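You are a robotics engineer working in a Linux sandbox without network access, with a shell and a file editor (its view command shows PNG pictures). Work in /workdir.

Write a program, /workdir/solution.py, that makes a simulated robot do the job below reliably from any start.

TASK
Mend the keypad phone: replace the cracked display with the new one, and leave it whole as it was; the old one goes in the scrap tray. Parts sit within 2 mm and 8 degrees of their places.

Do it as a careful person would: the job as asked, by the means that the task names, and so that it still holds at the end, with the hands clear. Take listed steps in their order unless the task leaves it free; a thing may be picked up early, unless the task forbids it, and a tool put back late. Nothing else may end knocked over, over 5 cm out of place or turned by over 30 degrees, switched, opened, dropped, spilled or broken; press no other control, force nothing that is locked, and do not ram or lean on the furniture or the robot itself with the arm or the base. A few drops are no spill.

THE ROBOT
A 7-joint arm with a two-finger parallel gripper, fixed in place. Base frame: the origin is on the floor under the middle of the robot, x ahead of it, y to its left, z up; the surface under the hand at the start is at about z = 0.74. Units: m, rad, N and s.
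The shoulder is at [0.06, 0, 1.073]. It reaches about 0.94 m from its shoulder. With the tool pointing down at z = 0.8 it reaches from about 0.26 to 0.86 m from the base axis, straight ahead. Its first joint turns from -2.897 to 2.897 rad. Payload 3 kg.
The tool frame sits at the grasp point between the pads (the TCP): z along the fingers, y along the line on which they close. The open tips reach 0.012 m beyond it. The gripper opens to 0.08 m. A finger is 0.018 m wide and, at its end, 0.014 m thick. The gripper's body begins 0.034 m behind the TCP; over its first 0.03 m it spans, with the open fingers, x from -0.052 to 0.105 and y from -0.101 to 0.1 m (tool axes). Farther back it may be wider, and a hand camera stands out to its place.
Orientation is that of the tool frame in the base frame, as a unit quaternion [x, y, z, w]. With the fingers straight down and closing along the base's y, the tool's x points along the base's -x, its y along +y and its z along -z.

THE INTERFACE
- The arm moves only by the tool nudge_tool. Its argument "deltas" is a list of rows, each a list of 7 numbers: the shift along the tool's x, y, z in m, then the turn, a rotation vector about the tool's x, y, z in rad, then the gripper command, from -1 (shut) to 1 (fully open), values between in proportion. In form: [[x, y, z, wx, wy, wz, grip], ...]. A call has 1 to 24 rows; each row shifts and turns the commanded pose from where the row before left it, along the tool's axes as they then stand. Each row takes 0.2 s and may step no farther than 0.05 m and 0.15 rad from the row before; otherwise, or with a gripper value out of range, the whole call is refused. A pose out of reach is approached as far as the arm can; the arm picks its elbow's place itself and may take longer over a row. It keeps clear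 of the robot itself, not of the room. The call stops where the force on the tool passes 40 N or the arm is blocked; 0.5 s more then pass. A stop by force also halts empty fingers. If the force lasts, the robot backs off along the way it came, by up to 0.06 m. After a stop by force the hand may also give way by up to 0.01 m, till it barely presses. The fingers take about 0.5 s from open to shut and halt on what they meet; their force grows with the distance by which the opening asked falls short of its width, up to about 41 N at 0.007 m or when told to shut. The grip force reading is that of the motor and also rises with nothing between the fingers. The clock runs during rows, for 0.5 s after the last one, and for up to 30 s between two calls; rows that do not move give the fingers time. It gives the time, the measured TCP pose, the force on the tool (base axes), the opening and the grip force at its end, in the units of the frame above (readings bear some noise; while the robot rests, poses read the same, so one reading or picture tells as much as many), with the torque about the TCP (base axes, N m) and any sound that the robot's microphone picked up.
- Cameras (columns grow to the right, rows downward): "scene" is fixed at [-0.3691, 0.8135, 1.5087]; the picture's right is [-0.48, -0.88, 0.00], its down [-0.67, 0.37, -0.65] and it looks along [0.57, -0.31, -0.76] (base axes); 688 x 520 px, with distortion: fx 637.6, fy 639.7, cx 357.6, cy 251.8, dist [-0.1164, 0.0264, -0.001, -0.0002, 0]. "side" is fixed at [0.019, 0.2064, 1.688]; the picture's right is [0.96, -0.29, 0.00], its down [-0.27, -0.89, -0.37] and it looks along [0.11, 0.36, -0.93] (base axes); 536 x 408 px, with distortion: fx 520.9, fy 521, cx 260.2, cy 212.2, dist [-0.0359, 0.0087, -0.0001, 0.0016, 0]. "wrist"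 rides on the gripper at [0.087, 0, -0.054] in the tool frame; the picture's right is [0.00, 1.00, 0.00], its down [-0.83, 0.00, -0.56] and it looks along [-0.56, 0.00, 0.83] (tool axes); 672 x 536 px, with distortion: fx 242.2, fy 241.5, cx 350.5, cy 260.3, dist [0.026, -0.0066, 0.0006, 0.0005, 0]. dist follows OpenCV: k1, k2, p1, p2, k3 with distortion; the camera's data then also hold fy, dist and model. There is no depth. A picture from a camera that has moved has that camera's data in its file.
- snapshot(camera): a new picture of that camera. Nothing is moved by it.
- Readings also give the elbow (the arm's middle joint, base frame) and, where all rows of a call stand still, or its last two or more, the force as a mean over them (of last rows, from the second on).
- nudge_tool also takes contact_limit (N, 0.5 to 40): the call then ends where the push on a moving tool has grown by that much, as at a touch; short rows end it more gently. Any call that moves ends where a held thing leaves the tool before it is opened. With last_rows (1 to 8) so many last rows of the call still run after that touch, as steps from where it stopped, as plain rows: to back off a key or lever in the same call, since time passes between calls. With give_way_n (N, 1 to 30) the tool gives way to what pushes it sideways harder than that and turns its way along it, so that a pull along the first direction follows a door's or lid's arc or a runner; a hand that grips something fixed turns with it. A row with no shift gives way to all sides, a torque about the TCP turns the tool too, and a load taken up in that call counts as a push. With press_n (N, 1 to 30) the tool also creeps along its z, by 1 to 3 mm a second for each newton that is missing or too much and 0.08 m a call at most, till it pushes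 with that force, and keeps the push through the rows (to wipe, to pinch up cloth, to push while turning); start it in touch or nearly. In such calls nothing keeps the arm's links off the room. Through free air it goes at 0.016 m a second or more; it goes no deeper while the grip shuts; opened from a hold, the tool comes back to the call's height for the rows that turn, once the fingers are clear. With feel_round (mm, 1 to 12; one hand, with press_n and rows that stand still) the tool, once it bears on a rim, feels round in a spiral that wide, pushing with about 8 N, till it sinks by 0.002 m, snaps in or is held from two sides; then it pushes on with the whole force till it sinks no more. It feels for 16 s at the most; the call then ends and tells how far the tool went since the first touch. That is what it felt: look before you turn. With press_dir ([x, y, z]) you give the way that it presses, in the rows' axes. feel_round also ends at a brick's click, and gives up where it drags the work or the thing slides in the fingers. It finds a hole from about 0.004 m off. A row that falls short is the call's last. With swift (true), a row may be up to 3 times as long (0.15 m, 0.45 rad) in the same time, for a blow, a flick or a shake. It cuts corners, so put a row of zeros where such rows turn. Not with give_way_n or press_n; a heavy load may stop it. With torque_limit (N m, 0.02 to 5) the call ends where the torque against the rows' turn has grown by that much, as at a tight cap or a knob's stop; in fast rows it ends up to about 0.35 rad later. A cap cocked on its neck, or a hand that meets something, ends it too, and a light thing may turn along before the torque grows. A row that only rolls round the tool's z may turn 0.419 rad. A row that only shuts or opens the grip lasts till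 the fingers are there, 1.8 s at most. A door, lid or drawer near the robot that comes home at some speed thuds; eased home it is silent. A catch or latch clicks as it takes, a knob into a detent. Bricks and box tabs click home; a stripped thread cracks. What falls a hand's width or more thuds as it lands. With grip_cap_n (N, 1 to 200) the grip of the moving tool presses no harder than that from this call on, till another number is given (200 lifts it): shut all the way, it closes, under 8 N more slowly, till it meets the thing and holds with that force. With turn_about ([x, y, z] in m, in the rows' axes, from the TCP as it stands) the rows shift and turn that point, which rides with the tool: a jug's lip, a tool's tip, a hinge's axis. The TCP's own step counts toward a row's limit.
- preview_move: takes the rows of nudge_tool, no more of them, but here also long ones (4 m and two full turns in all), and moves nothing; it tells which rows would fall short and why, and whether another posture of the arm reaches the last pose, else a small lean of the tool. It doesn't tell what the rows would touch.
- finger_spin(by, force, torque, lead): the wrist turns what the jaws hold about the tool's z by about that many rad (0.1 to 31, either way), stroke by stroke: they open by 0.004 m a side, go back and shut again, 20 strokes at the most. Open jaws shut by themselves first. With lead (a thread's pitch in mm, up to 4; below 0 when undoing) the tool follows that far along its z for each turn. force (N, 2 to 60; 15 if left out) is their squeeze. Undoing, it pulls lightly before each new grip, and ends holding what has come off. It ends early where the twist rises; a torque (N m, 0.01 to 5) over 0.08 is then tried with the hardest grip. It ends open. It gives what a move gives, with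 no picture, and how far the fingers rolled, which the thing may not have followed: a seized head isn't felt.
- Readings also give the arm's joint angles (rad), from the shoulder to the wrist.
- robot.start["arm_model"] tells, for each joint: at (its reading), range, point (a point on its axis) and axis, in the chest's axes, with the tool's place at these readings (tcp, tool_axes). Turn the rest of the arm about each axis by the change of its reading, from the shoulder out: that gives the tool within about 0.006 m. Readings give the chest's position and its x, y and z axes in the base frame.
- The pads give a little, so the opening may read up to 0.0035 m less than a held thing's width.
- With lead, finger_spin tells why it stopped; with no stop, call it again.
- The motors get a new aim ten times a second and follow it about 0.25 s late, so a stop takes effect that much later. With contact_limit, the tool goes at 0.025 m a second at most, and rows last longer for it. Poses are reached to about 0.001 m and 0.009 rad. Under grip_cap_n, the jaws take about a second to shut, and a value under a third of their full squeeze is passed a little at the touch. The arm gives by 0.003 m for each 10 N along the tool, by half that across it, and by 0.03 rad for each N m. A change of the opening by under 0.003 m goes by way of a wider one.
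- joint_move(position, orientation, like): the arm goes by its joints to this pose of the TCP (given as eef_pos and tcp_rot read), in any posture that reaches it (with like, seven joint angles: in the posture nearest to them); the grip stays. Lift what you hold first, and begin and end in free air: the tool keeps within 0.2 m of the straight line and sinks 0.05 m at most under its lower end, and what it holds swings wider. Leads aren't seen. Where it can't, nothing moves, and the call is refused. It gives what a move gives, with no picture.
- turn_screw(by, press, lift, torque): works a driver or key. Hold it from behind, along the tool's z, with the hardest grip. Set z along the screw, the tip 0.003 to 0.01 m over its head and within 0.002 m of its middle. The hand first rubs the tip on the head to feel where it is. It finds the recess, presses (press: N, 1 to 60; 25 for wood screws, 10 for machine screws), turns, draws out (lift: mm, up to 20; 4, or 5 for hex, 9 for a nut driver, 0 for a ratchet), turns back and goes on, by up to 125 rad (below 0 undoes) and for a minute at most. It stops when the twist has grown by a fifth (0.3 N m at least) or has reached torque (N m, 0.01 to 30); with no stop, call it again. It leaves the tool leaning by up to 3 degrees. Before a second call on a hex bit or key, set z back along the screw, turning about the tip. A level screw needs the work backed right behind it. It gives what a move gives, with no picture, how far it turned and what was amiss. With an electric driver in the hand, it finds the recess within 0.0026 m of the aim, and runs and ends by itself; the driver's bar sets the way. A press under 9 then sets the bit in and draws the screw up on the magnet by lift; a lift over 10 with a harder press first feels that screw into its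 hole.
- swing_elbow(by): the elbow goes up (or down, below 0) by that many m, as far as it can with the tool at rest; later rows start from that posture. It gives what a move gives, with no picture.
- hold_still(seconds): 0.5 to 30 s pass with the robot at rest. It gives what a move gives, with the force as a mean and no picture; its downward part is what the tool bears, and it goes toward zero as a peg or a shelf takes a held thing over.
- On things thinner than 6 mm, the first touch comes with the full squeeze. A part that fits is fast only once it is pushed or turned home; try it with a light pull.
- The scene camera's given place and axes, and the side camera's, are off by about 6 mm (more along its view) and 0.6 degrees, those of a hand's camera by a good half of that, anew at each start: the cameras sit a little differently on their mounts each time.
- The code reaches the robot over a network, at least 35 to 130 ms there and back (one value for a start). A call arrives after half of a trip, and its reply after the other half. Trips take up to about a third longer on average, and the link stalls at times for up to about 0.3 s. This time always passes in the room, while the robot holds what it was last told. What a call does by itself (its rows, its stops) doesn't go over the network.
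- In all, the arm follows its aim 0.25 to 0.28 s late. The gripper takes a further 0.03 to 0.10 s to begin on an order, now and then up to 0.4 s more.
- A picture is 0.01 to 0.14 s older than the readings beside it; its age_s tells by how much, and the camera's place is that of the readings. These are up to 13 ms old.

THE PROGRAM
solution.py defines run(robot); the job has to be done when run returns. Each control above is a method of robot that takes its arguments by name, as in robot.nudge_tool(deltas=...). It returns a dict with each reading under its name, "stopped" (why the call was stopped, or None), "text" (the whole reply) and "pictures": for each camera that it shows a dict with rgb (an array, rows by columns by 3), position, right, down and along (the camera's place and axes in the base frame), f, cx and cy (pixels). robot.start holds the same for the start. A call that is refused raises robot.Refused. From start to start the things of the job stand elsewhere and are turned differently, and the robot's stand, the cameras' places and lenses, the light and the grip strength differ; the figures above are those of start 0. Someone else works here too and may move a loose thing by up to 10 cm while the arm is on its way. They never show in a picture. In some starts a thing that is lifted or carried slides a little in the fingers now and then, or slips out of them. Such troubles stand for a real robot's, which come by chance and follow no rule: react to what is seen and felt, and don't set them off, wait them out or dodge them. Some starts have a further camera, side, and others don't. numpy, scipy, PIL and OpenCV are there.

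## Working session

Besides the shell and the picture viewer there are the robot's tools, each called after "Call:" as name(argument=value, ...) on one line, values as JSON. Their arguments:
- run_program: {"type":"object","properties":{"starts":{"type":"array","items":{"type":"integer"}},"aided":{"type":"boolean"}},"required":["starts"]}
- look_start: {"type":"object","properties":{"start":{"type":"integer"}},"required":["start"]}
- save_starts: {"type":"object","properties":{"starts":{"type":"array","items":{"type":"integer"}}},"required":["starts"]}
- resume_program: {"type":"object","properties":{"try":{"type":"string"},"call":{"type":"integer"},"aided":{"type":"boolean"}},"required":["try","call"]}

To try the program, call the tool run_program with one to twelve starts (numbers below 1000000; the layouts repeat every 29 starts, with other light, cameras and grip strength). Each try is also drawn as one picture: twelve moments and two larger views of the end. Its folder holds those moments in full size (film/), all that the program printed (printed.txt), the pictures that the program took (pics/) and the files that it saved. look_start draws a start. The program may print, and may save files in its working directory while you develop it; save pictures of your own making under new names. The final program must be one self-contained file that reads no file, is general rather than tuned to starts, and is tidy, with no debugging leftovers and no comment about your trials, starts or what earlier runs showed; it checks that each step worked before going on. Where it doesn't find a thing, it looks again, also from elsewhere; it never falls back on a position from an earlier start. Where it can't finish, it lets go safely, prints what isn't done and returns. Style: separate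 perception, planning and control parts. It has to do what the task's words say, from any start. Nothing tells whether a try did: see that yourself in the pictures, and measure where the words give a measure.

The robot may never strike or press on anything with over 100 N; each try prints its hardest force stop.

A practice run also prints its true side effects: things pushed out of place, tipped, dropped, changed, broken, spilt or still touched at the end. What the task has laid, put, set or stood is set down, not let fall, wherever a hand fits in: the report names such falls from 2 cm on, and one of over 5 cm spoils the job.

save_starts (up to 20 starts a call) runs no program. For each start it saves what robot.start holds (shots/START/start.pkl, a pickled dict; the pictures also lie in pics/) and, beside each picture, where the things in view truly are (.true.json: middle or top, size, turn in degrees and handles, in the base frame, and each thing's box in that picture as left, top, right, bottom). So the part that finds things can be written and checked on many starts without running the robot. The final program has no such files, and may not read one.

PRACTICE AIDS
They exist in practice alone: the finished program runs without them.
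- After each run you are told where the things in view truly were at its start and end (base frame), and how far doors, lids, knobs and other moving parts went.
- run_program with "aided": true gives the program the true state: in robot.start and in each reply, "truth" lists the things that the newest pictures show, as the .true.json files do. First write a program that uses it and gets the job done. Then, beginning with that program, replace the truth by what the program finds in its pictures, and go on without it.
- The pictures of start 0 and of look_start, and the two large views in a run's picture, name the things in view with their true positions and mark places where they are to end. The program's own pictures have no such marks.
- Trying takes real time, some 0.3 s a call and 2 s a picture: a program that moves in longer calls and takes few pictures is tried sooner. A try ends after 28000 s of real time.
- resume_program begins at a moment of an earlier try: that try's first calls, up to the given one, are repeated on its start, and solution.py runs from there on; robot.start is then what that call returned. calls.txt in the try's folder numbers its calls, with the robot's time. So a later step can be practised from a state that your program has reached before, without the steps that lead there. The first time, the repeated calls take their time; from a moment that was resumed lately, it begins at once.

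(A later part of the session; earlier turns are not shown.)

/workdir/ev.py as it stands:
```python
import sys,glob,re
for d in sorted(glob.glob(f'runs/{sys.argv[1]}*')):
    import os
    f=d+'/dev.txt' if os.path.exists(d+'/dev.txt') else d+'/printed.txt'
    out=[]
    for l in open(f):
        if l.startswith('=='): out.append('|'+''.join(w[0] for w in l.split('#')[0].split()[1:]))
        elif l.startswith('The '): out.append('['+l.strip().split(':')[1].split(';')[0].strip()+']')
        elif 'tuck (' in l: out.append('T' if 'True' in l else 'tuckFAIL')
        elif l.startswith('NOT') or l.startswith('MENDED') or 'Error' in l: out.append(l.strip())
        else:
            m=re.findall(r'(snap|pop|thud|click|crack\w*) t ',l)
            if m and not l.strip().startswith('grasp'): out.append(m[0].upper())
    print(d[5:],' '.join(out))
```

```bash
cd /workdir; cat src/i_job.py
```

```text
# -------------------------------------------------------------------- the job

class Job:
    """Takes the phone apart, scraps the old display and builds the phone up again, looking after each step."""

    def __init__(self, robot):
        self.robot, self.arm, self.vision = robot, Arm(robot), Vision(robot.start)
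        self.hand = Hand(self.arm)
        self.phone = self.rest = self.tray = None
        self.pictures = []
        self.places = {}
        self.riding = dict(RIDERS)
        self.arm.latches = PARTS['cover'].latches

    @property
    def table(self):
        return self.rest[2, 3]

    # Looking

    def snapshot(self, camera='wrist'):
        shot = self.robot.snapshot(camera=camera)['pictures'][camera]
        return self.vision.picture(camera, shot, self.arm.reading)

    def look_from(self, views):
        self.pictures = []
        for view in views:
            self.hand.travel(view, rest=2)
            self.pictures.append(self.snapshot())
        return self.pictures

    def glimpses(self):
        """Pictures of the room: those of the start, then new ones from other places."""
        start = self.robot.start
        yield [self.vision.picture(camera, shot, start) for camera, shot in start['pictures'].items()]
        for view in search_views():
            self.arm.move(*route(self.arm.aim, view, view[2, 3]), rest=2)
            yield [self.snapshot(camera) for camera in start['pictures']]

    def find_bench(self):
        for pictures in self.glimpses():
            score, rough = max((find_phone(picture) for picture in pictures), key=lambda found: found[0])
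            if score < 0.45:
                continue
            view = first_view(rough)
            self.arm.move(*route(self.arm.aim, view, max(1.0, self.arm.aim[2, 3])), rest=2)
            picture = self.snapshot()
            rough = self.vision.place_phone(picture, rough)
            if rough is not None and self.measure_bench(picture, rough):
                self.places = {name: self.phone for name in PARTS if name != 'new display'}
                return
        raise Stuck('the phone is not to be seen')

    def measure_bench(self, picture, rough):
        """Finds the exact poses of the phone and the work rest: by sight, and their height by touch."""
        pictures = [picture] + self.look_from(calibration_views(rough, self.vision.mount.pose))
        pictures += self.look_from(overviews(rough)[0])
        found = self.vision.calibrate(pictures, rough, 0.005)
        if found is None:
            return False
        phone, rest = found
        table = self.hand.feel(rest @ PARTS['frame'].aside @ pose(PARTS['frame'].middle)) - REST_TOP
        if abs(table + BOARD_TOP - phone[2, 3]) < 0.002:
            phone, rest = self.vision.calibrate(pictures, at_height(phone, table + BOARD_TOP), 0) or found
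        self.phone, self.rest = phone, at_height(rest, phone[2, 3] - BOARD_TOP)
        return True

    def surveys(self):
        """Takes one set of pictures of the whole bench after another."""
        for views in overviews(self.phone):
            yield self.look_from(views)

    def spot_tray(self):
        """Tells whether the pictures of the whole bench show the tray, and notes where."""
        for body in self.vision.candidates('tray', self.pictures, self.phone, [self.table]):
            if body.match > 0.5:
                self.tray = level(*body.pose[:2, 3], self.table, yaw_of(body.pose))
                return True
        return False

    def tray_is_below(self):
        """Looks from over the tray; tells whether it still stands there."""
        body = self.vision.locate('tray', [self.snapshot()], self.tray)
        return body.match > 0.45 and np.linalg.norm(body.pose[:2, 3] - self.tray[:2, 3]) < 0.008

    def find_tray(self):
        if self.tray is not None:
            self.hand.travel(tray_view(self.tray), rest=2)
            if self.tray_is_below():
                return
        if not any(self.spot_tray() for _ in self.surveys()):
            raise Stuck('the scrap tray is not to be seen')

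    def middle_of(self, name):
        return apply(self.places[name], PARTS[name].middle)

    def guesses(self, name):
        """Where the pictures of the whole bench show the part; places that other parts have come last."""
        part = PARTS[name]
        heights = self.table + np.array([0.003, PEDESTAL_TOP, BOARD_TOP]) - part.middle[2]
        others = [self.middle_of(other) for other in self.places if other != name]
        poses = [body.pose for body in self.vision.candidates(part.shape, self.pictures, self.phone, heights)][:4]
        return sorted(poses, key=lambda T: any(np.linalg.norm(apply(T, part.middle) - p) < 0.008 for p in others))

    def spot(self, name, guess):
        """Tells whether the close pictures just taken show the part near this pose, and notes where."""
        shape = PARTS[name].shape
        body = self.vision.locate(shape, self.pictures, guess)
        if body.match < 0.65 or body.seen < 0.3:
            return False
        if shape == 'display' and (crack_level(self.pictures, body.pose) > 7.5) != (name == 'old display'):
            return False
        self.places[name] = body.pose
        return True

    def inspect(self, name, guess):
        self.look_from(close_views(PARTS[name], guess))
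        return self.spot(name, guess)

    def find(self, name):
        if name in self.places and self.inspect(name, self.places[name]):
            return self.places[name]
        for _ in self.surveys():
            if any(self.inspect(name, guess) for guess in self.guesses(name)):
                return self.places[name]
        raise Stuck(f'the {name} is not to be seen')

    def look_at_held(self):
        """Measures how the part sits in the fingers."""
        picture = self.snapshot()
        body = self.vision.locate_held(self.hand.part.shape, picture, self.hand.hold)
        if body.match < 0.55:
            raise Mishap('it does not show between the fingers')
        self.hand.hold = inverse(picture.tool) @ body.pose

    def is_near(self, name, T, shift, height, turn):
        moved, turned = PARTS[name].offset(T, self.places[name])
        return np.abs(moved[:2]).max() < shift and abs(moved[2]) < height and np.linalg.norm(turned) < turn

    def is_home(self, name):
        if name in RIDERS.values():
            return self.sits_in(name, self.phone)
        rise = PARTS[name].corners(self.places[name])[:, 2].max() - self.phone[2, 3]
        return self.is_near(name, self.phone, 1.2 * MM, 1.2 * MM, 2 * DEG) and rise < 1.15 * MM

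    def sits_in(self, rider, carrier):
        roll = PARTS[rider].offset(carrier, self.places[rider])[1][1]
        return self.is_near(rider, carrier, 0.9 * MM, 0.8 * MM, 6 * DEG) and abs(roll) < 2.5 * DEG

    # Steps

    def take(self, name):
        """Lifts a part from where it was just seen."""
        part, T = PARTS[name], self.places[name]
        flat = part.resting(T, self.table)
        self.hand.grasp(part, T if flat is None else self.vision.locate_flat(part.shape, self.pictures, flat))
        self.hand.lift()
        if part.latches:
            self.arm.latches = min(self.arm.latches, part.latches - 1)
        self.look_at_held()

    def leave(self, name, T):
        """Notes where a part that was let go at this pose should now lie."""
        part = PARTS[name]
        self.places[name] = part.lying(T, part.lowest(T))
        if name in self.riding:
            self.places[self.riding[name]] = self.places[name]

    def mind_rider(self, name):
        """Puts aside the small part that this one carries, if it has left its pocket; tells whether it had."""
        rider, T = self.riding.get(name), self.places[name]
        if rider is None or ((self.spot(rider, T) or self.inspect(rider, T)) and self.sits_in(rider, T)):
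            return False
        del self.riding[name]
        self.carry_out(self.set_aside, rider)
        return True

    def set_aside(self, name):
        spot = self.rest @ PARTS[name].aside
        self.find(name)
        if self.is_near(name, spot, 0.01, 0.002, 10 * DEG):
            self.mind_rider(name)
            return True
        self.take(name)
        self.leave(name, self.hand.lay(spot @ inverse(self.hand.hold)))
        return False

    def scrap(self, name):
        part, hand = PARTS[name], self.hand
        self.find_tray()
        self.find(name)
        if in_tray(self.tray, self.middle_of(name), 0.012) and self.middle_of(name)[2] < self.table + 0.01:
            return True
        self.take(name)
        hand.hover(over_tray(self.tray, part, hand.hold, self.phone))
        if not self.tray_is_below():
            raise Mishap('the scrap tray has left its place')
        self.leave(name, hand.lay(over_tray(self.tray, part, hand.hold, self.phone)))
        return False

    def install(self, name):
        part, hand = PARTS[name], self.hand
        self.find(name)
        if self.is_home(name):
            self.riding.update({carrier: rider for carrier, rider in RIDERS.items() if rider == name})
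            return True
        if self.mind_rider(name):
            return False
        self.take(name)
        for side in (1, -1):
            hand.hover(self.phone @ inverse(hand.hold))
            self.look_at_held()
            if part.finger_room(hand.hold) < -0.5 * MM:
                raise Mishap('it sits too high in the fingers to be seated')
            if hand.tuck(self.phone, side):
                self.leave(name, hand.release())
                return False
            hand.lift()
        raise Mishap('it does not go into its seat')

    def make_fast(self, name):
        if self.arm.latches >= PARTS[name].latches:
            return True
        self.hand.press_home(PARTS[name], self.phone)
        return False

    def recover(self, name):
        """Empties the hand after a mishap."""
        hand = self.hand
        if hand.holding:
            try:
                return self.leave(name, hand.lay(self.rest @ PARTS[name].aside @ inverse(hand.hold)))
            except Mishap:
                pass
        hand.part = None
        hand.withdraw()
        self.arm.open(PARTS[name].width + 0.006)

    def carry_out(self, step, name, tries=8):
        """Repeats a step till its own look finds it done."""
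        for _ in range(tries):
            try:
                if step(name):
                    return
            except Mishap as mishap:
                print(f'The {name}: {mishap}; trying again.')
                self.recover(name)
        raise Stuck(f'the {name} cannot be brought to its place')

    def open_up(self):
        for name in ('cover', 'keypad', 'frame'):
            self.carry_out(self.set_aside, name)

    def build_up(self):
        for name in ('new display', 'frame', 'speaker', 'keypad', 'rocker'):
            self.carry_out(self.install, name, tries=6)
        self.carry_out(self.make_fast, 'frame', tries=3)
        self.carry_out(self.install, 'cover', tries=4)
        self.carry_out(self.make_fast, 'cover', tries=3)

    def mend(self):
        self.find_bench()
        self.places.update({'new display': guess for guess in self.guesses('new display')[:1]})
        self.spot_tray()
        self.open_up()
        self.carry_out(self.scrap, 'old display')
        for _ in range(2):
            try:
                return self.build_up()
            except Stuck as trouble:
                print(f'Opening the phone again: {trouble}.')
                self.open_up()
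        self.build_up()

    def stand_back(self):
        self.hand.withdraw()
        if self.phone is not None:
            self.hand.travel(first_view(self.phone))


def run(robot):
    job = Job(robot)
    try:
        job.mend()
        print('The phone is mended.')
    except (Stuck, Mishap, robot.Refused) as trouble:
        print(f'Not done: {trouble}.')
    job.stand_back()
```

```bash
cd /workdir; python ev.py 023; ls runs | tail -20; cat runs/023_start9/dev.txt
```

```text
023_start10 |sc POP |sc |sk |sk |sf POP |sf |sod |sod |ind |ind |if SNAP |if |is |is |ik |ik |ir |mf |ic SNAP |ic |mc MENDED
023_start23 |sc POP |sc |sk |sk |sf POP SNAP POP |sf |sod |sod |ind |ind |if SNAP |if |is |ik |ik |ir |mf |ic SNAP |ic |mc MENDED
023_start4 |sc POP SNAP POP |sc |sk |sk |sf POP |sf |sod |sod |ind |ind |if SNAP |if |is |ik [it slipped out of the fingers] |rk |ik |ik |ir |mf |ic SNAP |ic |mc MENDED
023_start9 |sc POP |sc |sk |sk |sf POP |sf |sod |sod |ind |ind |if SNAP |if |is |ik |ik |ir |mf |ic SNAP |ic |mc MENDED
020_start25
020_start28
020_start3
021_start10
021_start11
021_start12
021_start13
021_start2
021_start25
021_start28
021_start4
021_start6
021_start7
021_start8
021_start9
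022_start9
023_start10
023_start23
023_start4
023_start9
place_phone [520.02 556.61 766.21   0.     0.    -0.13]
calibrate [array([519.89, 549.43, 769.9 ,   0.  ,   0.  ,   0.03]), array([364.52, 534.62, 740.24,   0.  ,   0.  ,   0.06])] mount [-0.52 -3.06 -7.65  0.22  0.13  0.04] digits 262
feel 744.85
calibrate [array([519.9 , 549.44, 769.85,   0.  ,   0.  ,   0.03]), array([364.52, 534.62, 740.2 ,   0.  ,   0.  ,   0.06])] mount [-0.52 -3.08 -7.61  0.22  0.13  0.04] digits 261
   candidates display [(np.float64(0.99), [643.0, 420.0, 757.0], 14), (np.float64(0.47), [515.0, 572.0, 776.0], -90), (np.float64(0.46), [642.0, 426.0, 748.0], 104)]
   candidates tray [(np.float64(0.69), [675.0, 605.0, 762.0], 180), (np.float64(0.51), [687.0, 609.0, 758.0], 4)]
== set_aside cover #28 t=53.1 pic 11
   locate cover vs phone [-0.16  0.36  0.08  0.17  0.07 -0.01] m 0.89 s 1.00  
      truth front cover ([0.52, 0.55, 0.774], 0.0, 0, [0.77, 0.778])
   grasp #45 miss [ 0.5  -0.06  0.05  0.   -0.16 -0.13] [519.8 549.3 783.7] F [-0.17, -0.02, 0.02] op 0.0495 29.0   t 89.3
      #46 8  [520.2 549.8 790.6] F [-0.7, -0.1, -0.8] op 0.0495 27.6  pop t 91.4
   held cover vs prior [-0.23  0.1   0.07  0.25  0.09  0.03] m 0.93 op 0.0495 room 1.36
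   lay [399.53 588.6  753.01  -0.15  -0.16   0.03] miss [ 1.02 -0.03 -0.16  0.16  0.15  0.04] #53
== set_aside cover #53 t=100.8 pic 14
   locate cover vs guess [ 0.16 -0.4  -0.02  0.17 -0.05 -0.01] m 0.94 s 1.00 [399.68 588.18 760.44] 
      truth front cover ([0.4, 0.589, 0.757], 0.0, 0, [0.753, 0.761])
== set_aside keypad #57 t=105.6 pic 16
   locate keypad vs phone [-0.1   0.01  0.16  0.01  0.04  0.13] m 0.94 s 1.00  
      truth keypad ([0.52, 0.522, 0.774], 0.0, 0, [0.77, 0.778])
   grasp #71 miss [-0.15  0.02  0.05 -0.08 -0.08 -0.01] [519.8 522.2 785. ] F [-0.22, 0.12, -0.08] op 0.0393 15.6   t 125.6
   held keypad vs prior [-0.14  0.13  0.01  0.14 -0.11 -0.07] m 0.88 op 0.0393 room 0.94
   lay [325.2  652.87 752.83  -0.27  -0.03   0.09] miss [ 1.14 -0.81 -0.11  0.03  0.27 -0.02] #79
== set_aside keypad #79 t=138.4 pic 19
   locate keypad vs guess [-0.11 -0.51  0.37 -0.16 -0.12  0.04] m 0.96 s 1.00 [325.11 623.68 761.59] 
      truth keypad ([0.325, 0.626, 0.757], 0.0, 0, [0.753, 0.761])
   locate rocker vs guess [-0.04  0.06 -0.14  1.74  0.22  0.11] m 1.00 s 1.00 [325.05 640.74 762.91] 
      truth menu rocker ([0.325, 0.641, 0.76], 0.0, 0, [0.758, 0.763])
== set_aside frame #83 t=143.3 pic 21
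   locate frame vs phone [-0.28  0.01 -0.17 -0.05 -0.1  -0.13] m 0.84 s 1.00  
      truth display frame ([0.52, 0.575, 0.773], 0.0, 0, [0.77, 0.775])
   grasp #95 miss [ 0.04 -0.19  0.35  0.24  0.08 -0.16] [519.9 571.3 783.4] F [0.2, -0.15, -0.08] op 0.0388 19.1   t 163.7
      #96 8  [520.2 571.8 790.2] F [-0.2, -0.2, -0.2] op 0.0388 19.5  pop t 165.8
   held frame vs prior [-0.12  0.07  0.06 -0.02 -0.04 -0.19] m 0.92 op 0.0388 room 1.12
   lay [364.35 418.5  745.05  -0.1    0.2   -0.19] miss [-0.9   0.16 -0.16 -0.2   0.1   0.26] #103
== set_aside frame #103 t=176.8 pic 24
   locate frame vs guess [ 0.05 -0.4   0.03 -0.74 -0.11  0.23] m 0.94 s 1.00 [364.46 437.94 749.83] 
      truth display frame ([0.365, 0.443, 0.748], 0.0, 0, [0.745, 0.75])
   locate speaker vs guess [ 0.12  0.3   0.12  1.15 -0.05  0.02] m 1.00 s 1.00 [364.56 467.85 751.08] 
      truth ear speaker ([0.365, 0.468, 0.749], 0.0, 0, [0.747, 0.751])
== scrap old display #107 t=181.6 pic 26
   locate tray [675.88 605.81 739.19   0.99   0.5  179.87] m 0.80
   locate display vs phone [-0.13  0.07  0.13  0.    0.04 -0.01] m 0.95 s 1.00  crack 29.7
      truth cracked display ([0.52, 0.571, 0.772], 0.0, 0, [0.77, 0.774])
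   grasp #129 miss [-1.31  0.05  0.35 -0.16 -0.   -0.07] [519.7 572.4 783.7] F [0.2, 0.18, -0.03] op 0.0353 15.6   t 209.7
   held display vs prior [-0.08 -0.09  0.02  0.14 -0.26 -0.21] m 0.87 op 0.0353 room 0.17
   locate tray [ 675.12  605.14  740.24   -0.07   -0.11 -179.97] m 0.98
   lay [682.27 612.66 759.01 -10.02 -24.05 132.39] miss [ 0.17 -0.36 -0.1  -0.29  0.06  0.18] #140
== scrap old display #140 t=227.8 pic 31
   locate tray [676.09 605.88 739.18   0.84   0.62 179.95] m 0.77
   locate display vs guess [-0.09 -0.23 -0.2  -0.   -0.19  0.14] m 0.92 s 1.00 [668.06 598.73 748.06] crack 26.9
      truth cracked display ([0.668, 0.599, 0.746], 134.0, 0, [0.744, 0.748])
== install new display #148 t=244.9 pic 34
   locate display vs guess [-0.04  0.08 -0.03  0.14 -0.01 -0.01] m 0.99 s 1.00 [643.24 420.25 757.2 ] crack 2.2
      truth new display ([0.643, 0.42, 0.755], 14.0, 0, [0.753, 0.757])
   grasp #164 miss [ 0.38  0.22  0.15  0.14  0.18 -0.04] [643.1 419.9 766.9] F [0.13, 0.14, 0.11] op 0.0351 15.2   t 270.1
   held display vs prior [-0.06  0.11  0.02  0.34 -0.14 -0.25] m 0.85 op 0.0351 room 0.39
   held display vs prior [-0.01 -0.04  0.02 -0.01 -0.1  -0.03] m 0.86 op 0.0351 room 0.34
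      slide [ 0.31  0.24  1.54 -2.02  1.94  0.17] F [-0.18 -0.91  2.7 ]
      slide [ 0.44  0.58  0.33 -0.24  0.16 -0.24] F [-2.84 -3.64  1.94]
      slide [ 0.48  0.52  0.03 -0.07 -0.   -0.15] F [-2.28 -2.96  5.68]
   tuck 1 True #180
== install new display #183 t=298.8 pic 38
   locate display vs phone [ 0.36  0.25  0.07  0.    0.15 -0.  ] m 0.96 s 1.00  crack 2.3
      truth new display ([0.52, 0.571, 0.772], 0.0, 0, [0.77, 0.774])
== install frame #187 t=303.6 pic 40
   locate frame vs guess [ 0.06 -0.13  0.05  0.    0.14  0.06] m 0.94 s 1.00 [364.53 437.8  749.88] 
      truth display frame ([0.365, 0.443, 0.748], 0.0, 0, [0.745, 0.75])
   locate speaker vs guess [ 0.08  0.26  0.18  1.27  0.03 -0.16] m 1.00 s 1.00 [364.57 467.66 751.21] 
      truth ear speaker ([0.365, 0.468, 0.749], 0.0, 0, [0.747, 0.751])
   grasp #198 miss [-0.07 -0.07 -0.35 -0.    0.16 -0.01] [364.6 440.2 759.1] F [0.19, -0.06, 0.14] op 0.0386 16.0   t 320.8
   held frame vs prior [-0.09  0.32  0.04  0.11 -0.28 -0.23] m 0.87 op 0.0386 room 1.74
   held frame vs prior [-0.01 -0.16  0.06 -0.15  0.17  0.1 ] m 0.93 op 0.0386 room 1.76
      slide [-0.47 -0.49  1.32 -1.83  1.84 -0.08] F [0.37 1.86 1.45]
      #209 11 {'press_n': 2.5} [520.1 571.2 784.1] F [2.09, 4.13, 2.82] op 0.0386 16.1  snap t 339.0
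      slide [ 0.07 -0.15  0.1  -0.05  0.06 -0.17] F [2.09 4.13 2.82]
      slide [ 0.07 -0.21  0.    0.12  0.06 -0.17] F [-1.7  -0.56 12.09]
   tuck 1 True #210
== install frame #213 t=345.9 pic 44
   locate frame vs phone [-0.23  0.28 -0.38  0.4   0.93  0.15] m 0.86 s 1.00  
      truth display frame ([0.52, 0.575, 0.773], 0.0, 0, [0.77, 0.775])
== install speaker #217 t=350.7 pic 46
   locate speaker vs phone [ 0.02 -0.06  0.09 -0.29 -0.19 -0.05] m 1.00 s 1.00  
      truth ear speaker ([0.52, 0.599, 0.774], 0.0, 0, [0.772, 0.776])
== install keypad #221 t=356.5 pic 48
   locate keypad vs guess [-0.02  0.21 -0.16  0.21 -0.04  0.02] m 0.96 s 1.00 [325.09 623.86 761.42] 
      truth keypad ([0.325, 0.626, 0.757], 0.0, 0, [0.753, 0.761])
   locate rocker vs guess [ 0.    0.08 -0.25  1.6  -0.02  0.12] m 1.00 s 1.00 [325.05 640.95 762.7 ] 
      truth menu rocker ([0.325, 0.641, 0.76], 0.0, 0, [0.758, 0.763])
   grasp #241 miss [-0.24 -0.01 -0.45 -0.    0.    0.17] [325.1 625.4 768.5] F [-0.07, 0.14, 0.05] op 0.039 15.5   t 382.1
   held keypad vs prior [-0.15  0.14 -0.    0.16 -0.02  0.09] m 0.83 op 0.039 room 1.47
   held keypad vs prior [ 0.01 -0.01 -0.    0.   -0.05 -0.06] m 0.87 op 0.039 room 1.46
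      slide [-0.16 -0.2   1.62  2.19  1.8  -0.  ] F [-0.37  2.48  2.1 ]
      slide [ 0.54 -0.13 -0.1   0.24  0.34 -0.  ] F [-3.63  2.46  1.8 ]
      slide [ 0.46 -0.15 -0.2   0.16  0.26 -0.  ] F [-1.62  0.29  5.41]
   tuck 1 True #254
== install keypad #257 t=408.3 pic 52
   locate keypad vs phone [ 0.34 -0.53  0.44 -0.14  0.08  0.09] m 0.96 s 1.00  
      truth keypad ([0.52, 0.522, 0.774], 0.0, 0, [0.77, 0.778])
== install rocker #261 t=413.2 pic 54
   locate rocker vs phone [ 0.55 -0.32 -0.07  1.53 -0.18 -0.03] m 1.00 s 1.00  
      truth menu rocker ([0.521, 0.537, 0.777], 0.0, 0, [0.775, 0.78])
== make_fast frame #265 t=419.0 pic 56
== install cover #265 t=419.0 pic 56
   locate cover vs guess [-0.22  0.2   0.15  0.1   0.17 -0.01] m 0.94 s 1.00 [399.48 588.37 760.59] 
      truth front cover ([0.4, 0.589, 0.757], 0.0, 0, [0.753, 0.761])
   grasp #276 miss [ 0.09  0.08 -0.25  0.08 -0.24  0.09] [399.4 588.3 767. ] F [-0.18, 0.05, 0.13] op 0.0496 28.2   t 436.9
   held cover vs prior [-0.27 -0.02 -0.04 -0.2  -0.23  0.12] m 0.85 op 0.0496 room 1.71
   held cover vs prior [ 0.03  0.17  0.02  0.2  -0.45 -0.03] m 0.93 op 0.0496 room 1.52
      slide [ 0.07 -0.09  1.7  -0.81  1.75  0.07] F [0.5  2.34 2.09]
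      #289 9 {'press_n': 2.5} [520.1 549.5 784. ] F [1.36, 5.11, 1.81] op 0.0496 28.6  snap t 455.8
      slide [-0.09  0.37 -0.02  0.24 -0.44 -0.1 ] F [1.36 5.11 1.81]
      slide [-0.13  0.37 -0.02  0.24 -0.27 -0.02] F [-3.36 -0.83 12.45]
   tuck 1 True #290
== install cover #293 t=462.3 pic 60
   locate cover vs phone [ 0.12  0.28  0.26  0.01 -0.03 -0.12] m 0.88 s 0.99  
      truth front cover ([0.52, 0.55, 0.774], 0.0, 0, [0.77, 0.778])
== make_fast cover #297 t=467.1 pic 62
MENDED
calls 299 pics 62 sim 469.8 real 517
```

```bash
cd /workdir; cat runs/023_start10/dev.txt; ls runs/023_start10
```

```text
place_phone [124.71 701.26 768.21   0.     0.    -0.13]
calibrate [array([120.59, 699.3 , 770.03,   0.  ,   0.  ,  -0.08]), array([-34.75, 684.5 , 740.37,   0.  ,   0.  ,   0.01])] mount [ 1.51 -1.03 -2.32 -0.14  0.53  0.23] digits 262
feel 744.95
calibrate [array([120.59, 699.31, 769.95,   0.  ,   0.  ,  -0.07]), array([-34.75, 684.52, 740.3 ,   0.  ,   0.  ,   0.01])] mount [ 1.51 -1.07 -2.25 -0.14  0.53  0.23] digits 263
   candidates display [(np.float64(0.96), [290.0, 591.0, 757.0], 15)]
   candidates tray [(np.float64(0.77), [276.0, 755.0, 762.0], 0), (np.float64(0.46), [291.0, 759.0, 758.0], 6)]
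== set_aside cover #28 t=54.2 pic 11
   locate cover vs phone [-0.11  0.32  0.1   0.24 -0.07  0.05] m 0.92 s 1.00  
      truth front cover ([0.12, 0.7, 0.774], 0.0, 0, [0.77, 0.778])
   grasp #42 miss [ 0.93  0.39 -0.25 -0.16  0.    0.13] [120.1 699.  784.1] F [-0.27, 0.14, 0.01] op 0.0493 35.3   t 86.8
      #43 7  [121.2 699.8 789.7] F [-0.1, -0.8, -1.2] op 0.0493 34.9  pop t 88.8
   held cover vs prior [ 0.12 -0.44 -0.04  0.58 -0.38 -0.03] m 0.87 op 0.0493 room 1.60
   lay [ -0.28 739.35 753.5    0.01   0.02   0.3 ] miss [ 0.19  0.52 -0.55 -0.02 -0.01 -0.29] #50
== set_aside cover #50 t=99.3 pic 14
   locate cover vs guess [-0.62 -0.68 -0.48  0.22  0.15  0.03] m 0.94 s 1.00 [ -0.88 738.63 760.66] 
      truth front cover ([-0.001, 0.739, 0.757], 0.0, 0, [0.753, 0.761])
== set_aside keypad #54 t=104.2 pic 16
   locate keypad vs phone [-0.12 -0.01  0.22  0.05 -0.06  0.12] m 0.93 s 1.00  
      truth keypad ([0.12, 0.672, 0.774], 0.0, 0, [0.77, 0.778])
   grasp #73 miss [-0.69 -0.27  0.35  0.    0.16 -0.01] [120.7 672.6 784.8] F [-0.06, -0.26, -0.11] op 0.0392 17.9   t 130.2
   held keypad vs prior [ 0.13 -0.07  0.03  0.36 -0.1  -0.03] m 0.87 op 0.0392 room 0.58
   lay [-75.57 804.48 753.13   0.12  -0.02  -0.03] miss [-0.44  0.82 -0.13  0.02 -0.12  0.05] #81
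== set_aside keypad #81 t=143.8 pic 19
   locate keypad vs guess [ 0.19 -0.43  0.11  0.03 -0.13  0.  ] m 0.94 s 1.00 [-75.42 775.35 761.51] 
      truth keypad ([-0.076, 0.777, 0.757], 0.0, 0, [0.753, 0.761])
   locate rocker vs guess [-0.02  0.09 -0.25  1.48  0.23 -0.35] m 1.00 s 1.00 [-75.41 792.46 762.78] 
      truth menu rocker ([-0.076, 0.793, 0.76], 0.0, 0, [0.758, 0.763])
== set_aside frame #85 t=148.8 pic 21
   locate frame vs phone [-0.12 -0.25  0.32 -0.3  -0.23  0.02] m 0.91 s 1.00  
      truth display frame ([0.12, 0.725, 0.773], 0.0, 0, [0.77, 0.775])
      #96 4 {'grip_cap_n': 4} [119.6 721.2 783.9] F [-0.01, -0.18, -0.06] op 0.0393 2.9  pop t 164.8
   grasp #99 miss [ 0.08  0.86 -0.05  0.08 -0.08 -0.17] [119.6 721.2 783.9] F [-0.14, -0.08, 0.03] op 0.0388 18.9   t 169.4
   held frame vs prior [ 0.08  0.36  0.09  0.26 -0.04  0.07] m 0.95 op 0.0388 room 1.47
   lay [-35.39 567.72 745.22  -0.23   0.12  -0.09] miss [-0.25  0.6  -0.18 -0.12  0.23  0.1 ] #107
== set_aside frame #107 t=183.1 pic 24
   locate frame vs guess [ 0.19 -0.7   0.33 -0.92  0.15  0.03] m 0.93 s 1.00 [-35.16 586.88 750.23] 
      truth display frame ([-0.035, 0.593, 0.748], 0.0, 0, [0.745, 0.75])
   locate speaker vs guess [ 0.04 -0.05  0.36  0.16  0.04  0.11] m 1.00 s 1.00 [-35.08 616.51 751.64] 
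      truth ear speaker ([-0.035, 0.617, 0.749], 0.0, 0, [0.747, 0.751])
== scrap old display #111 t=188.1 pic 26
   locate tray [275.59 755.14 739.51  -0.78  -0.31  -0.14] m 0.83
   locate display vs phone [-0.41 -0.19  0.32 -0.06 -0.    0.03] m 0.91 s 1.00  crack 33.7
      truth cracked display ([0.12, 0.721, 0.772], 0.0, 0, [0.77, 0.774])
   grasp #125 miss [-0.49  0.    0.15 -0.    0.    0.12] [120.2 721.3 784. ] F [0.04, 0.05, 0.09] op 0.0347 18.0   t 209.0
   held display vs prior [0.   0.07 0.01 0.39 0.08 0.26] m 0.86 op 0.0347 room 0.41
   locate tray [275.37 760.53 739.86   0.04  -0.51  -0.07] m 0.75
   lay [275.54 732.19 744.01   0.39   0.08   0.1 ] miss [ 0.39  0.2  -0.04 -0.    0.    0.09] #135
== scrap old display #135 t=224.0 pic 31
   locate tray [275.41 755.21 739.66  -0.71  -0.29  -0.16] m 0.83
   locate display vs guess [ 0.13 -0.23  0.05  0.1  -0.13 -0.16] m 0.94 s 1.00 [275.62 753.45 748.24] crack 26.8
      truth cracked display ([0.276, 0.754, 0.746], 0.0, 0, [0.744, 0.748])
== install new display #141 t=230.4 pic 34
   locate display vs guess [-0.13  0.19 -0.05  0.16  0.02  0.04] m 0.99 s 1.00 [289.6  591.47 757.19] crack 3.7
      truth new display ([0.289, 0.592, 0.755], 15.0, 0, [0.753, 0.757])
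   grasp #156 miss [-0.76  0.1   0.35 -0.11  0.23 -0.08] [289.3 592.2 766.8] F [-0.08, 0.09, 0.28] op 0.035 17.5   t 251.6
   held display vs prior [-0.04  0.53  0.02  0.77  0.15  0.07] m 0.82 op 0.035 room 0.13
   held display vs prior [ 0.04 -0.05  0.01 -0.09 -0.09  0.03] m 0.85 op 0.035 room 0.15
      slide [-0.04 -0.04  1.36 -1.99  1.76 -0.32] F [-1.79 -1.06  3.2 ]
      slide [ 0.09  0.23  0.13 -0.05 -0.02 -0.14] F [-3.2   0.2   1.82]
      slide [ 0.07  0.39 -0.07  0.2   0.06 -0.23] F [-2.96 -1.23  5.75]
   tuck 1 True #173
== install new display #176 t=282.4 pic 38
   locate display vs phone [ 0.07 -0.02  0.21  0.01 -0.09 -0.25] m 0.92 s 1.00  crack 2.8
      truth new display ([0.121, 0.721, 0.772], 0.0, 0, [0.77, 0.774])
== install frame #180 t=287.4 pic 40
   locate frame vs guess [-0.01  0.15 -0.1   0.19 -0.24 -0.02] m 0.95 s 1.00 [-35.19 587.01 750.13] 
      truth display frame ([-0.035, 0.593, 0.748], 0.0, 0, [0.745, 0.75])
   locate speaker vs guess [ 0.02  0.08  0.22  0.47  0.09 -0.06] m 1.00 s 1.00 [-35.12 616.75 751.5 ] 
      truth ear speaker ([-0.035, 0.617, 0.749], 0.0, 0, [0.747, 0.751])
   grasp #194 miss [ 0.99 -0.08  0.25 -0.08 -0.08 -0.02] [-35.1 588.4 758.6] F [0.03, -0.01, -0.05] op 0.0389 17.5   t 307.6
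   held frame vs prior [-0.05  0.69  0.07  0.42  0.69 -0.15] m 0.88 op 0.0389 room 0.94
   held frame vs prior [ 0.01  0.01  0.04 -0.17  0.15  0.2 ] m 0.93 op 0.0389 room 0.87
      slide [-1.   -0.34  1.96 -1.93  1.89 -0.14] F [1.17 0.92 2.15]
      slide [-0.86 -0.68  0.92  0.42  0.02 -0.03] F [0.31 4.68 2.11]
      #207 11 {'press_n': 12} [120.3 719.9 782.9] F [-0.99, -3.61, 11.91] op 0.0389 16.9  snap t 330.6
      slide [-0.16  0.32 -0.58  0.42  0.02 -0.03] F [-0.99 -3.61 11.91]
   tuck 1 True #207
== install frame #210 t=335.0 pic 44
   locate frame vs phone [-0.25 -0.1   0.16  0.11 -0.07 -0.08] m 0.87 s 1.00  
      truth display frame ([0.12, 0.725, 0.773], 0.0, 0, [0.77, 0.775])
== install speaker #214 t=339.9 pic 46
   locate speaker vs phone [-1.44  0.79 -0.23  0.21  2.05 -2.33] m 1.00 s 1.00  
      truth ear speaker ([0.119, 0.749, 0.775], -2.0, 3, [0.772, 0.777])
   grasp #234 miss [ 0.24  0.31 -0.    0.08 -0.08  0.09] [119.4 755.2 785.9] F [-0.05, 0.02, -0.21] op 0.0153 10.3   t 367.6
   held speaker vs prior [ 0.11  0.68 -0.    0.04  0.51 -0.18] m 1.00 op 0.0153 room 1.62
   held speaker vs prior [ 0.   -0.01 -0.    0.05  0.58 -0.19] m 1.00 op 0.0153 room 1.53
      slide [ 0.28  0.29 -0.18  2.11  1.99  0.21] F [-1.31  2.75  1.71]
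      slide [ 0.67 -0.08 -0.31  0.17  0.36  0.03] F [-0.76  4.02  1.33]
      slide [ 0.47  0.12 -0.31  0.17  0.36  0.03] F [-0.78  3.1   2.41]
   tuck 1 True #246
== install speaker #248 t=390.8 pic 50
   locate speaker vs phone [ 0.12 -0.2   0.28 -0.23  0.14  0.02] m 1.00 s 1.00  
      truth ear speaker ([0.121, 0.749, 0.774], 0.0, 0, [0.772, 0.776])
== install keypad #252 t=396.2 pic 52
   locate keypad vs guess [-0.03  0.28 -0.2   0.18 -0.09  0.  ] m 0.95 s 1.00 [-75.47 775.6  761.31] 
      truth keypad ([-0.076, 0.777, 0.757], 0.0, 0, [0.753, 0.761])
   locate rocker vs guess [ 0.01  0.17 -0.34  1.39 -0.06  0.1 ] m 1.00 s 1.00 [-75.46 792.8  762.55] 
      truth menu rocker ([-0.076, 0.793, 0.76], 0.0, 0, [0.758, 0.763])
   grasp #264 miss [-1.13  0.13  0.35 -0.08  0.08  0.02] [-75.6 777.9 767.8] F [0.13, 0.02, 0.09] op 0.0386 18.6   t 415.4
   held keypad vs prior [0.09 0.04 0.03 0.38 0.07 0.05] m 0.88 op 0.0386 room 0.59
   held keypad vs prior [ 0.03 -0.04  0.01 -0.04 -0.07 -0.06] m 0.90 op 0.0386 room 0.60
      slide [ 0.18 -0.    1.52  2.04  1.87  0.06] F [-1.35  0.73  2.32]
      slide [ 0.46 -0.48  0.34  0.18  0.01  0.06] F [-3.39  0.48  2.7 ]
      slide [0.36 0.32 0.14 0.18 0.01 0.06] F [-1.05 -1.03  5.9 ]
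   tuck 1 True #276
== install keypad #279 t=441.2 pic 56
   locate keypad vs phone [ 0.41 -0.4   0.41 -0.08 -0.12  0.06] m 0.93 s 1.00  
      truth keypad ([0.121, 0.672, 0.774], 0.0, 0, [0.77, 0.778])
== install rocker #283 t=446.2 pic 58
   locate rocker vs phone [ 0.15  0.02 -0.12  1.6   0.08  0.32] m 1.00 s 1.00  
      truth menu rocker ([0.121, 0.688, 0.777], 0.0, 0, [0.775, 0.78])
== make_fast frame #287 t=452.2 pic 60
== install cover #287 t=452.2 pic 60
   locate cover vs guess [-0.1   0.22 -0.07 -0.23 -0.14  0.01] m 0.90 s 1.00 [ -1.   738.88 760.59] 
      truth front cover ([-0.001, 0.739, 0.757], 0.0, 0, [0.753, 0.761])
   grasp #298 miss [-0.63 -0.11 -0.15 -0.16 -0.   -0.31] [ -0.9 739.5 767. ] F [0.14, -0.01, 0.0] op 0.0495 35.4   t 470.0
   held cover vs prior [ 0.08  0.11  0.04  0.52 -0.93  0.06] m 0.89 op 0.0495 room 1.18
   held cover vs prior [0.01 0.09 0.02 0.09 0.25 0.04] m 0.92 op 0.0495 room 1.25
      slide [ 0.16 -0.06  1.89 -0.69  1.91  0.01] F [0.31 3.32 1.88]
      #309 9 {'press_n': 2.5} [120.2 700.3 783.9] F [0.23, 5.61, 1.29] op 0.0495 35.6  snap t 486.9
      slide [-0.43  0.52 -0.03  0.45 -0.2  -0.15] F [0.23 5.61 1.29]
      slide [-0.43  0.62 -0.13  0.45 -0.2  -0.23] F [-1.28 -2.09 12.17]
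   tuck 1 True #310
== install cover #313 t=493.9 pic 64
   locate cover vs phone [-0.29  0.32  0.14  0.26  0.16 -0.1 ] m 0.93 s 0.99  
      truth front cover ([0.12, 0.7, 0.774], 0.0, 0, [0.77, 0.778])
== make_fast cover #317 t=498.9 pic 66
MENDED
calls 319 pics 66 sim 501.7 real 563
calls.txt
dev.txt
film
film.png
log.pkl
moves.txt
pics
printed.txt
solution.py
state.pkl
```

View /workdir/runs/023_start4/film.png

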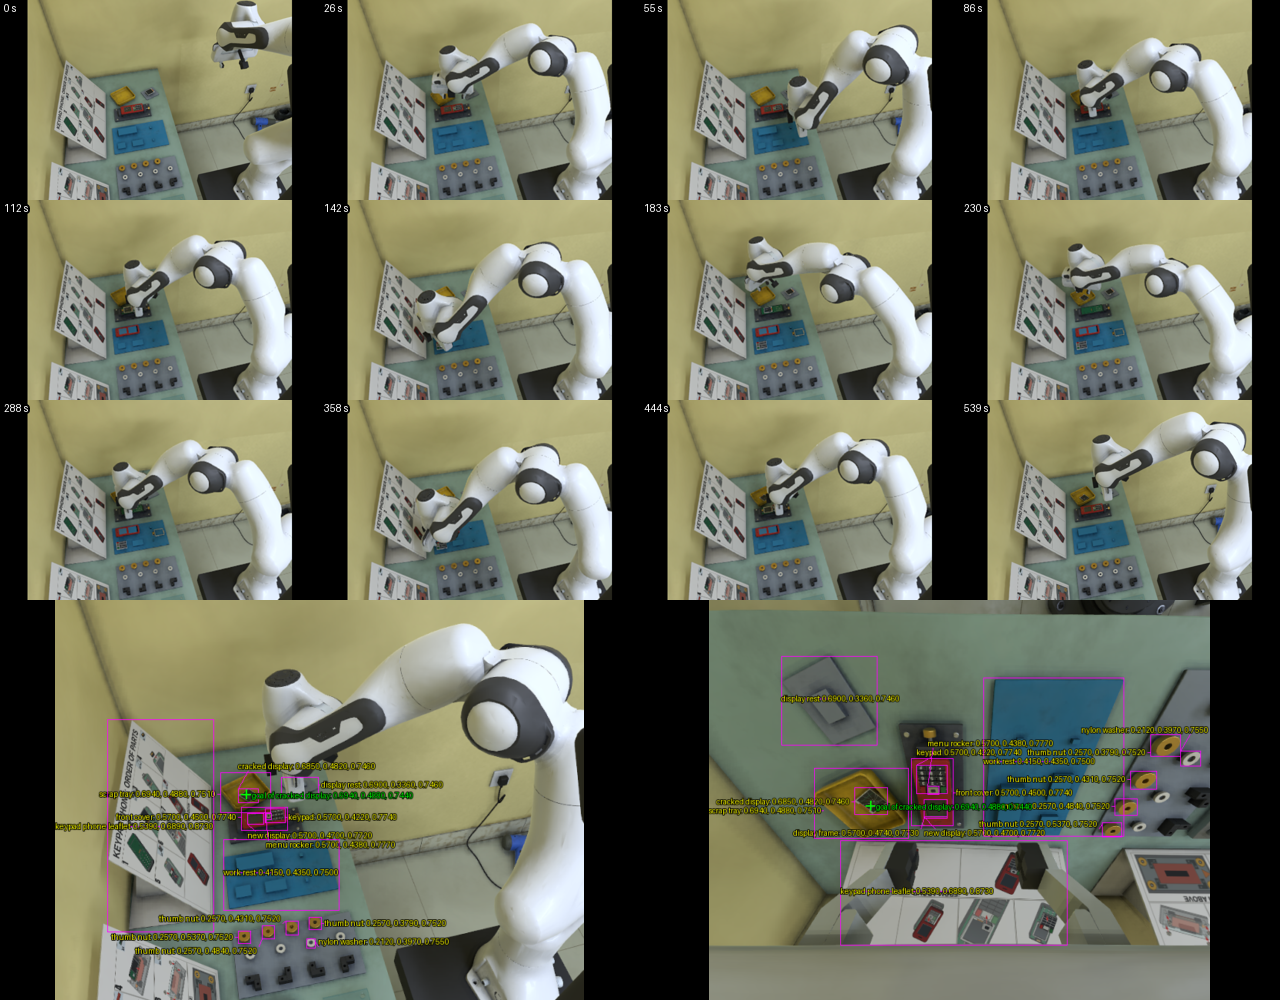

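```bash
cd /workdir; grep -n -A28 "== install keypad" runs/023_start4/dev.txt | head -70; cat runs/023_start4/printed.txt | tail; cat shots/0/pics/*wrist.true.json | head -c 3000
```

```text
86:== install keypad #213 t=354.4 pic 48
87-   locate keypad vs guess [ 0.09  0.3  -0.06  0.17 -0.15 -0.06] m 0.94 s 1.00 [375.18 526.16 761.13] 
88-      truth keypad ([0.375, 0.527, 0.757], 0.0, 0, [0.753, 0.761])
89-   locate rocker vs guess [-0.01  0.07 -0.18  1.28 -0.01  0.16] m 1.00 s 1.00 [375.15 543.26 762.52] 
90-      truth menu rocker ([0.375, 0.543, 0.76], 0.0, 0, [0.758, 0.763])
91-   grasp #226 miss [ 0.71 -0.12 -0.05 -0.08 -0.08 -0.05] [375.3 526.6 768.1] F [-0.18, 0.03, -0.08] op 0.0388 17.5   t 374.5
92-   held keypad vs prior [-0.08 -0.05  0.01  0.17 -0.02 -0.05] m 0.80 op 0.0388 room 1.06
93-   held keypad vs prior [-0.05 -0.03  0.01 -0.07  0.1   0.14] m 0.85 op 0.0388 room 1.04
94-The keypad: it slipped out of the fingers; trying again.
95-== recover keypad #235 t=387.1 pic 52
96:== install keypad #237 t=389.6 pic 52
97-   locate keypad vs guess [ 2.21 -0.21  0.2   0.19  0.78  0.26] m 0.16 s 1.00 [377.51 525.92 761.34] 
98-      truth keypad ([0.568, 0.422, 0.775], 0.0, 3, [0.77, 0.78])
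99-   candidates keypad [(np.float64(0.92), [568.0, 420.0, 780.0], 1), (np.float64(0.66), [568.0, 428.0, 780.0], 1), (np.float64(0.58), [568.0, 407.0, 780.0], -179), (np.float64(0.52), [581.0, 420.0, 779.0], 1)]
100-   locate keypad vs phone [-2.59 -0.29  1.15  0.1   2.27  0.57] m 0.88 s 1.00  
101-      truth keypad ([0.568, 0.422, 0.775], 0.0, 3, [0.77, 0.78])
102-   locate rocker vs phone [-2.78 -0.51  1.09  0.65  2.    1.82] m 0.95 s 1.00  
103-      truth menu rocker ([0.568, 0.437, 0.778], 3.0, 3, [0.775, 0.781])
104-   grasp #258 miss [ 0.45 -0.29 -0.02 -0.08  0.02 -0.06] [568.5 421.2 786.2] F [0.23, 0.1, 0.15] op 0.039 15.6   t 435.9
105-   held keypad vs prior [-0.16 -0.33  0.   -0.12  0.51  0.11] m 0.84 op 0.039 room 0.87
106-   held keypad vs prior [-0.   -0.    0.01  0.04  0.04 -0.02] m 0.83 op 0.039 room 0.86
107-      slide [ 0.23 -0.41  1.56  1.95  1.76 -0.08] F [-1.04  0.16  2.45]
108-      slide [ 0.44 -0.66  0.44  0.24  0.22  0.08] F [-2.87 -0.39  2.66]
109-      slide [ 0.46 -0.42  0.34 -0.    0.14  0.07] F [-2.51 -1.24  6.13]
110-   tuck 1 True #272
111:== install keypad #275 t=461.2 pic 61
112-   locate keypad vs phone [ 0.43 -0.57  0.56 -0.19 -0.15  0.02] m 0.94 s 1.00  
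113-      truth keypad ([0.571, 0.422, 0.774], 0.0, 0, [0.77, 0.778])
114-== install rocker #279 t=466.2 pic 63
115-   locate rocker vs phone [ 0.11 -0.1  -0.27  1.42 -0.26  1.45] m 0.97 s 1.00  
116-      truth menu rocker ([0.57, 0.438, 0.777], 2.0, 0, [0.775, 0.78])
117-== make_fast frame #283 t=472.2 pic 65
118-== install cover #283 t=472.2 pic 65
119-   locate cover vs guess [ 0.28 -0.05  0.06 -0.13 -0.39 -0.01] m 0.92 s 1.00 [450.2  489.53 760.75] 
120-      truth front cover ([0.45, 0.49, 0.757], 0.0, 0, [0.753, 0.761])
121-   grasp #306 miss [-0.88 -0.31 -0.45 -0.08  0.08  0.11] [450.5 490.6 767.2] F [-0.09, 0.02, 0.19] op 0.0494 26.8   t 503.1
122-   held cover vs prior [-0.18  0.    0.07  0.35 -0.32  0.14] m 0.83 op 0.0494 room 1.73
123-   held cover vs prior [-0.01  0.07 -0.02 -0.05 -0.1   0.04] m 0.92 op 0.0494 room 1.72
124-      slide [-0.7  -0.21  1.79 -0.67  1.69 -0.17] F [2.61 1.94 1.97]
125-      slide [-0.47 -0.23  0.96  0.06 -0.01 -0.  ] F [2.45 4.   1.86]
126-      #320 9 {'press_n': 12} [570.2 450.3 784.3] F [-2.72, -2.14, 11.97] op 0.0494 26.9  snap t 525.9
127-      slide [-0.21 -0.01  0.16  0.14 -0.26 -0.  ] F [-2.72 -2.14 11.97]
128-   tuck 1 True #320
129-== install cover #323 t=530.8 pic 69
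130-   locate cover vs phone [-0.14  0.07  0.21  0.24  0.14 -0.02] m 0.90 s 0.99  
131-      truth front cover ([0.57, 0.45, 0.774], 0.0, 0, [0.77, 0.778])
132-== make_fast cover #327 t=535.8 pic 71
133-MENDED
134-calls 329 pics 71 sim 538.7 real 601
MENDED
calls 329 pics 71 sim 538.7 real 601

{"time_s": 0.0, "things": [{"name": "new display", "centre": [0.197, 0.468, 0.755], "size": [0.036, 0.042, 0.004], "yaw": 8.0, "tilt": 0, "foot_top_z": [0.753, 0.757], "box": [339, 325, 361, 340]}, {"name": "keypad", "centre": [0.12, 0.572, 0.774], "size": [0.04, 0.049, 0.008], "yaw": 0.0, "tilt": 0, "foot_top_z": [0.77, 0.778], "box": [394, 308, 422, 323]}, {"name": "menu rocker", "centre": [0.12, 0.588, 0.777], "size": [0.015, 0.012, 0.005], "yaw": 0.0, "tilt": 0, "foot_top_z": [0.775, 0.78], "box": [413, 312, 420, 320]}, {"name": "display frame", "centre": [0.12, 0.625, 0.773], "size": [0.039, 0.06, 0.005], "yaw": 0.0, "tilt": 0, "foot_top_z": [0.77, 0.775], "box": [424, 310, 448, 322]}, {"name": "front cover", "centre": [0.12, 0.6, 0.774], "size": [0.05, 0.116, 0.008], "yaw": 0.0, "tilt": 0, "foot_top_z": [0.77, 0.778], "box": [389, 303, 458, 326]}, {"name": "cracked display", "centre": [0.12, 0.621, 0.772], "size": [0.036, 0.042, 0.004], "yaw": 0.0, "tilt": 0, "foot_top_z": [0.77, 0.774], "box": [424, 310, 446, 322]}, {"name": "scrap", "top": [0.237, 0.643, 0.744], "size": [0.104, 0.094], "yaw": -46.0}, {"name": "thumb nut", "centre": [-0.193, 0.529, 0.752], "size": [0.027, 0.027, 0.014], "yaw": 180.0, "tilt": 0, "foot_top_z": [0.745, 0.759], "box": [391, 101, 416, 129]}, {"name": "nylon washer", "centre": [-0.238, 0.481, 0.755], "size": [0.02, 0.02, 0.004], "yaw": 0.0, "tilt": 0, "foot_top_z": [0.753, 0.757], "box": [354, 52, 373, 78]}, {"name": "thumb nut", "centre": [-0.193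, 0.582, 0.752], "size": [0.027, 0.027, 0.014], "yaw": 180.0, "tilt": 0, "foot_top_z": [0.745, 0.759], "box": [436, 101, 462, 129]}, {"name": "nylon washer", "centre": [-0.238, 0.547, 0.755], "size": [0.02, 0.02, 0.004], "yaw": 0.0, "tilt": 0, "foot_top_z": [0.753, 0.757], "box": [416, 53, 436, 78]}, {"name": "work rest", "centre": [-0.035, 0.585, 0.75], "size": [0.15, 0.26, 0.02], "yaw": 0.0, "tilt": 0, "foot_top_z": [0.74, 0.759], "box": [341, 183, 529, 270]}, {"name": "corner block", "centre": [-0.301, 0.48, 0.753], "size": [0.029, 0.029, 0.017], "yaw": 0.0, "tilt": 0, "foot_top_z": [0.745, 0.762], "box": [348, -22, 380, 1]}, {"name": "thumb nut", "centre": [-0.193, 0.634, 0.752], "size": [0.027, 0.027, 0.014], "yaw": 180.0, "tilt": 0, "foot_top_z": [0.745, 0.759], "box": [480, 101, 508, 129]}, {"name": "nylon washer", "centre": [-0.238, 0.613, 0.755], "size": [0.02, 0.02, 0.004], "yaw": 0.0, "tilt": 0, "foot_top_z": [0.753, 0.757], "box": [478, 52, 500, 77]}, {"name": "fittings board", "centre": [-0.25, 0.58, 0.746], "size": [0.15, 0.27, 0.013], "yaw": 0.0, "tilt": 0, "foot_top_z": [0.74, 0.753], "box": [327, -22, 615, 132]}]}
```

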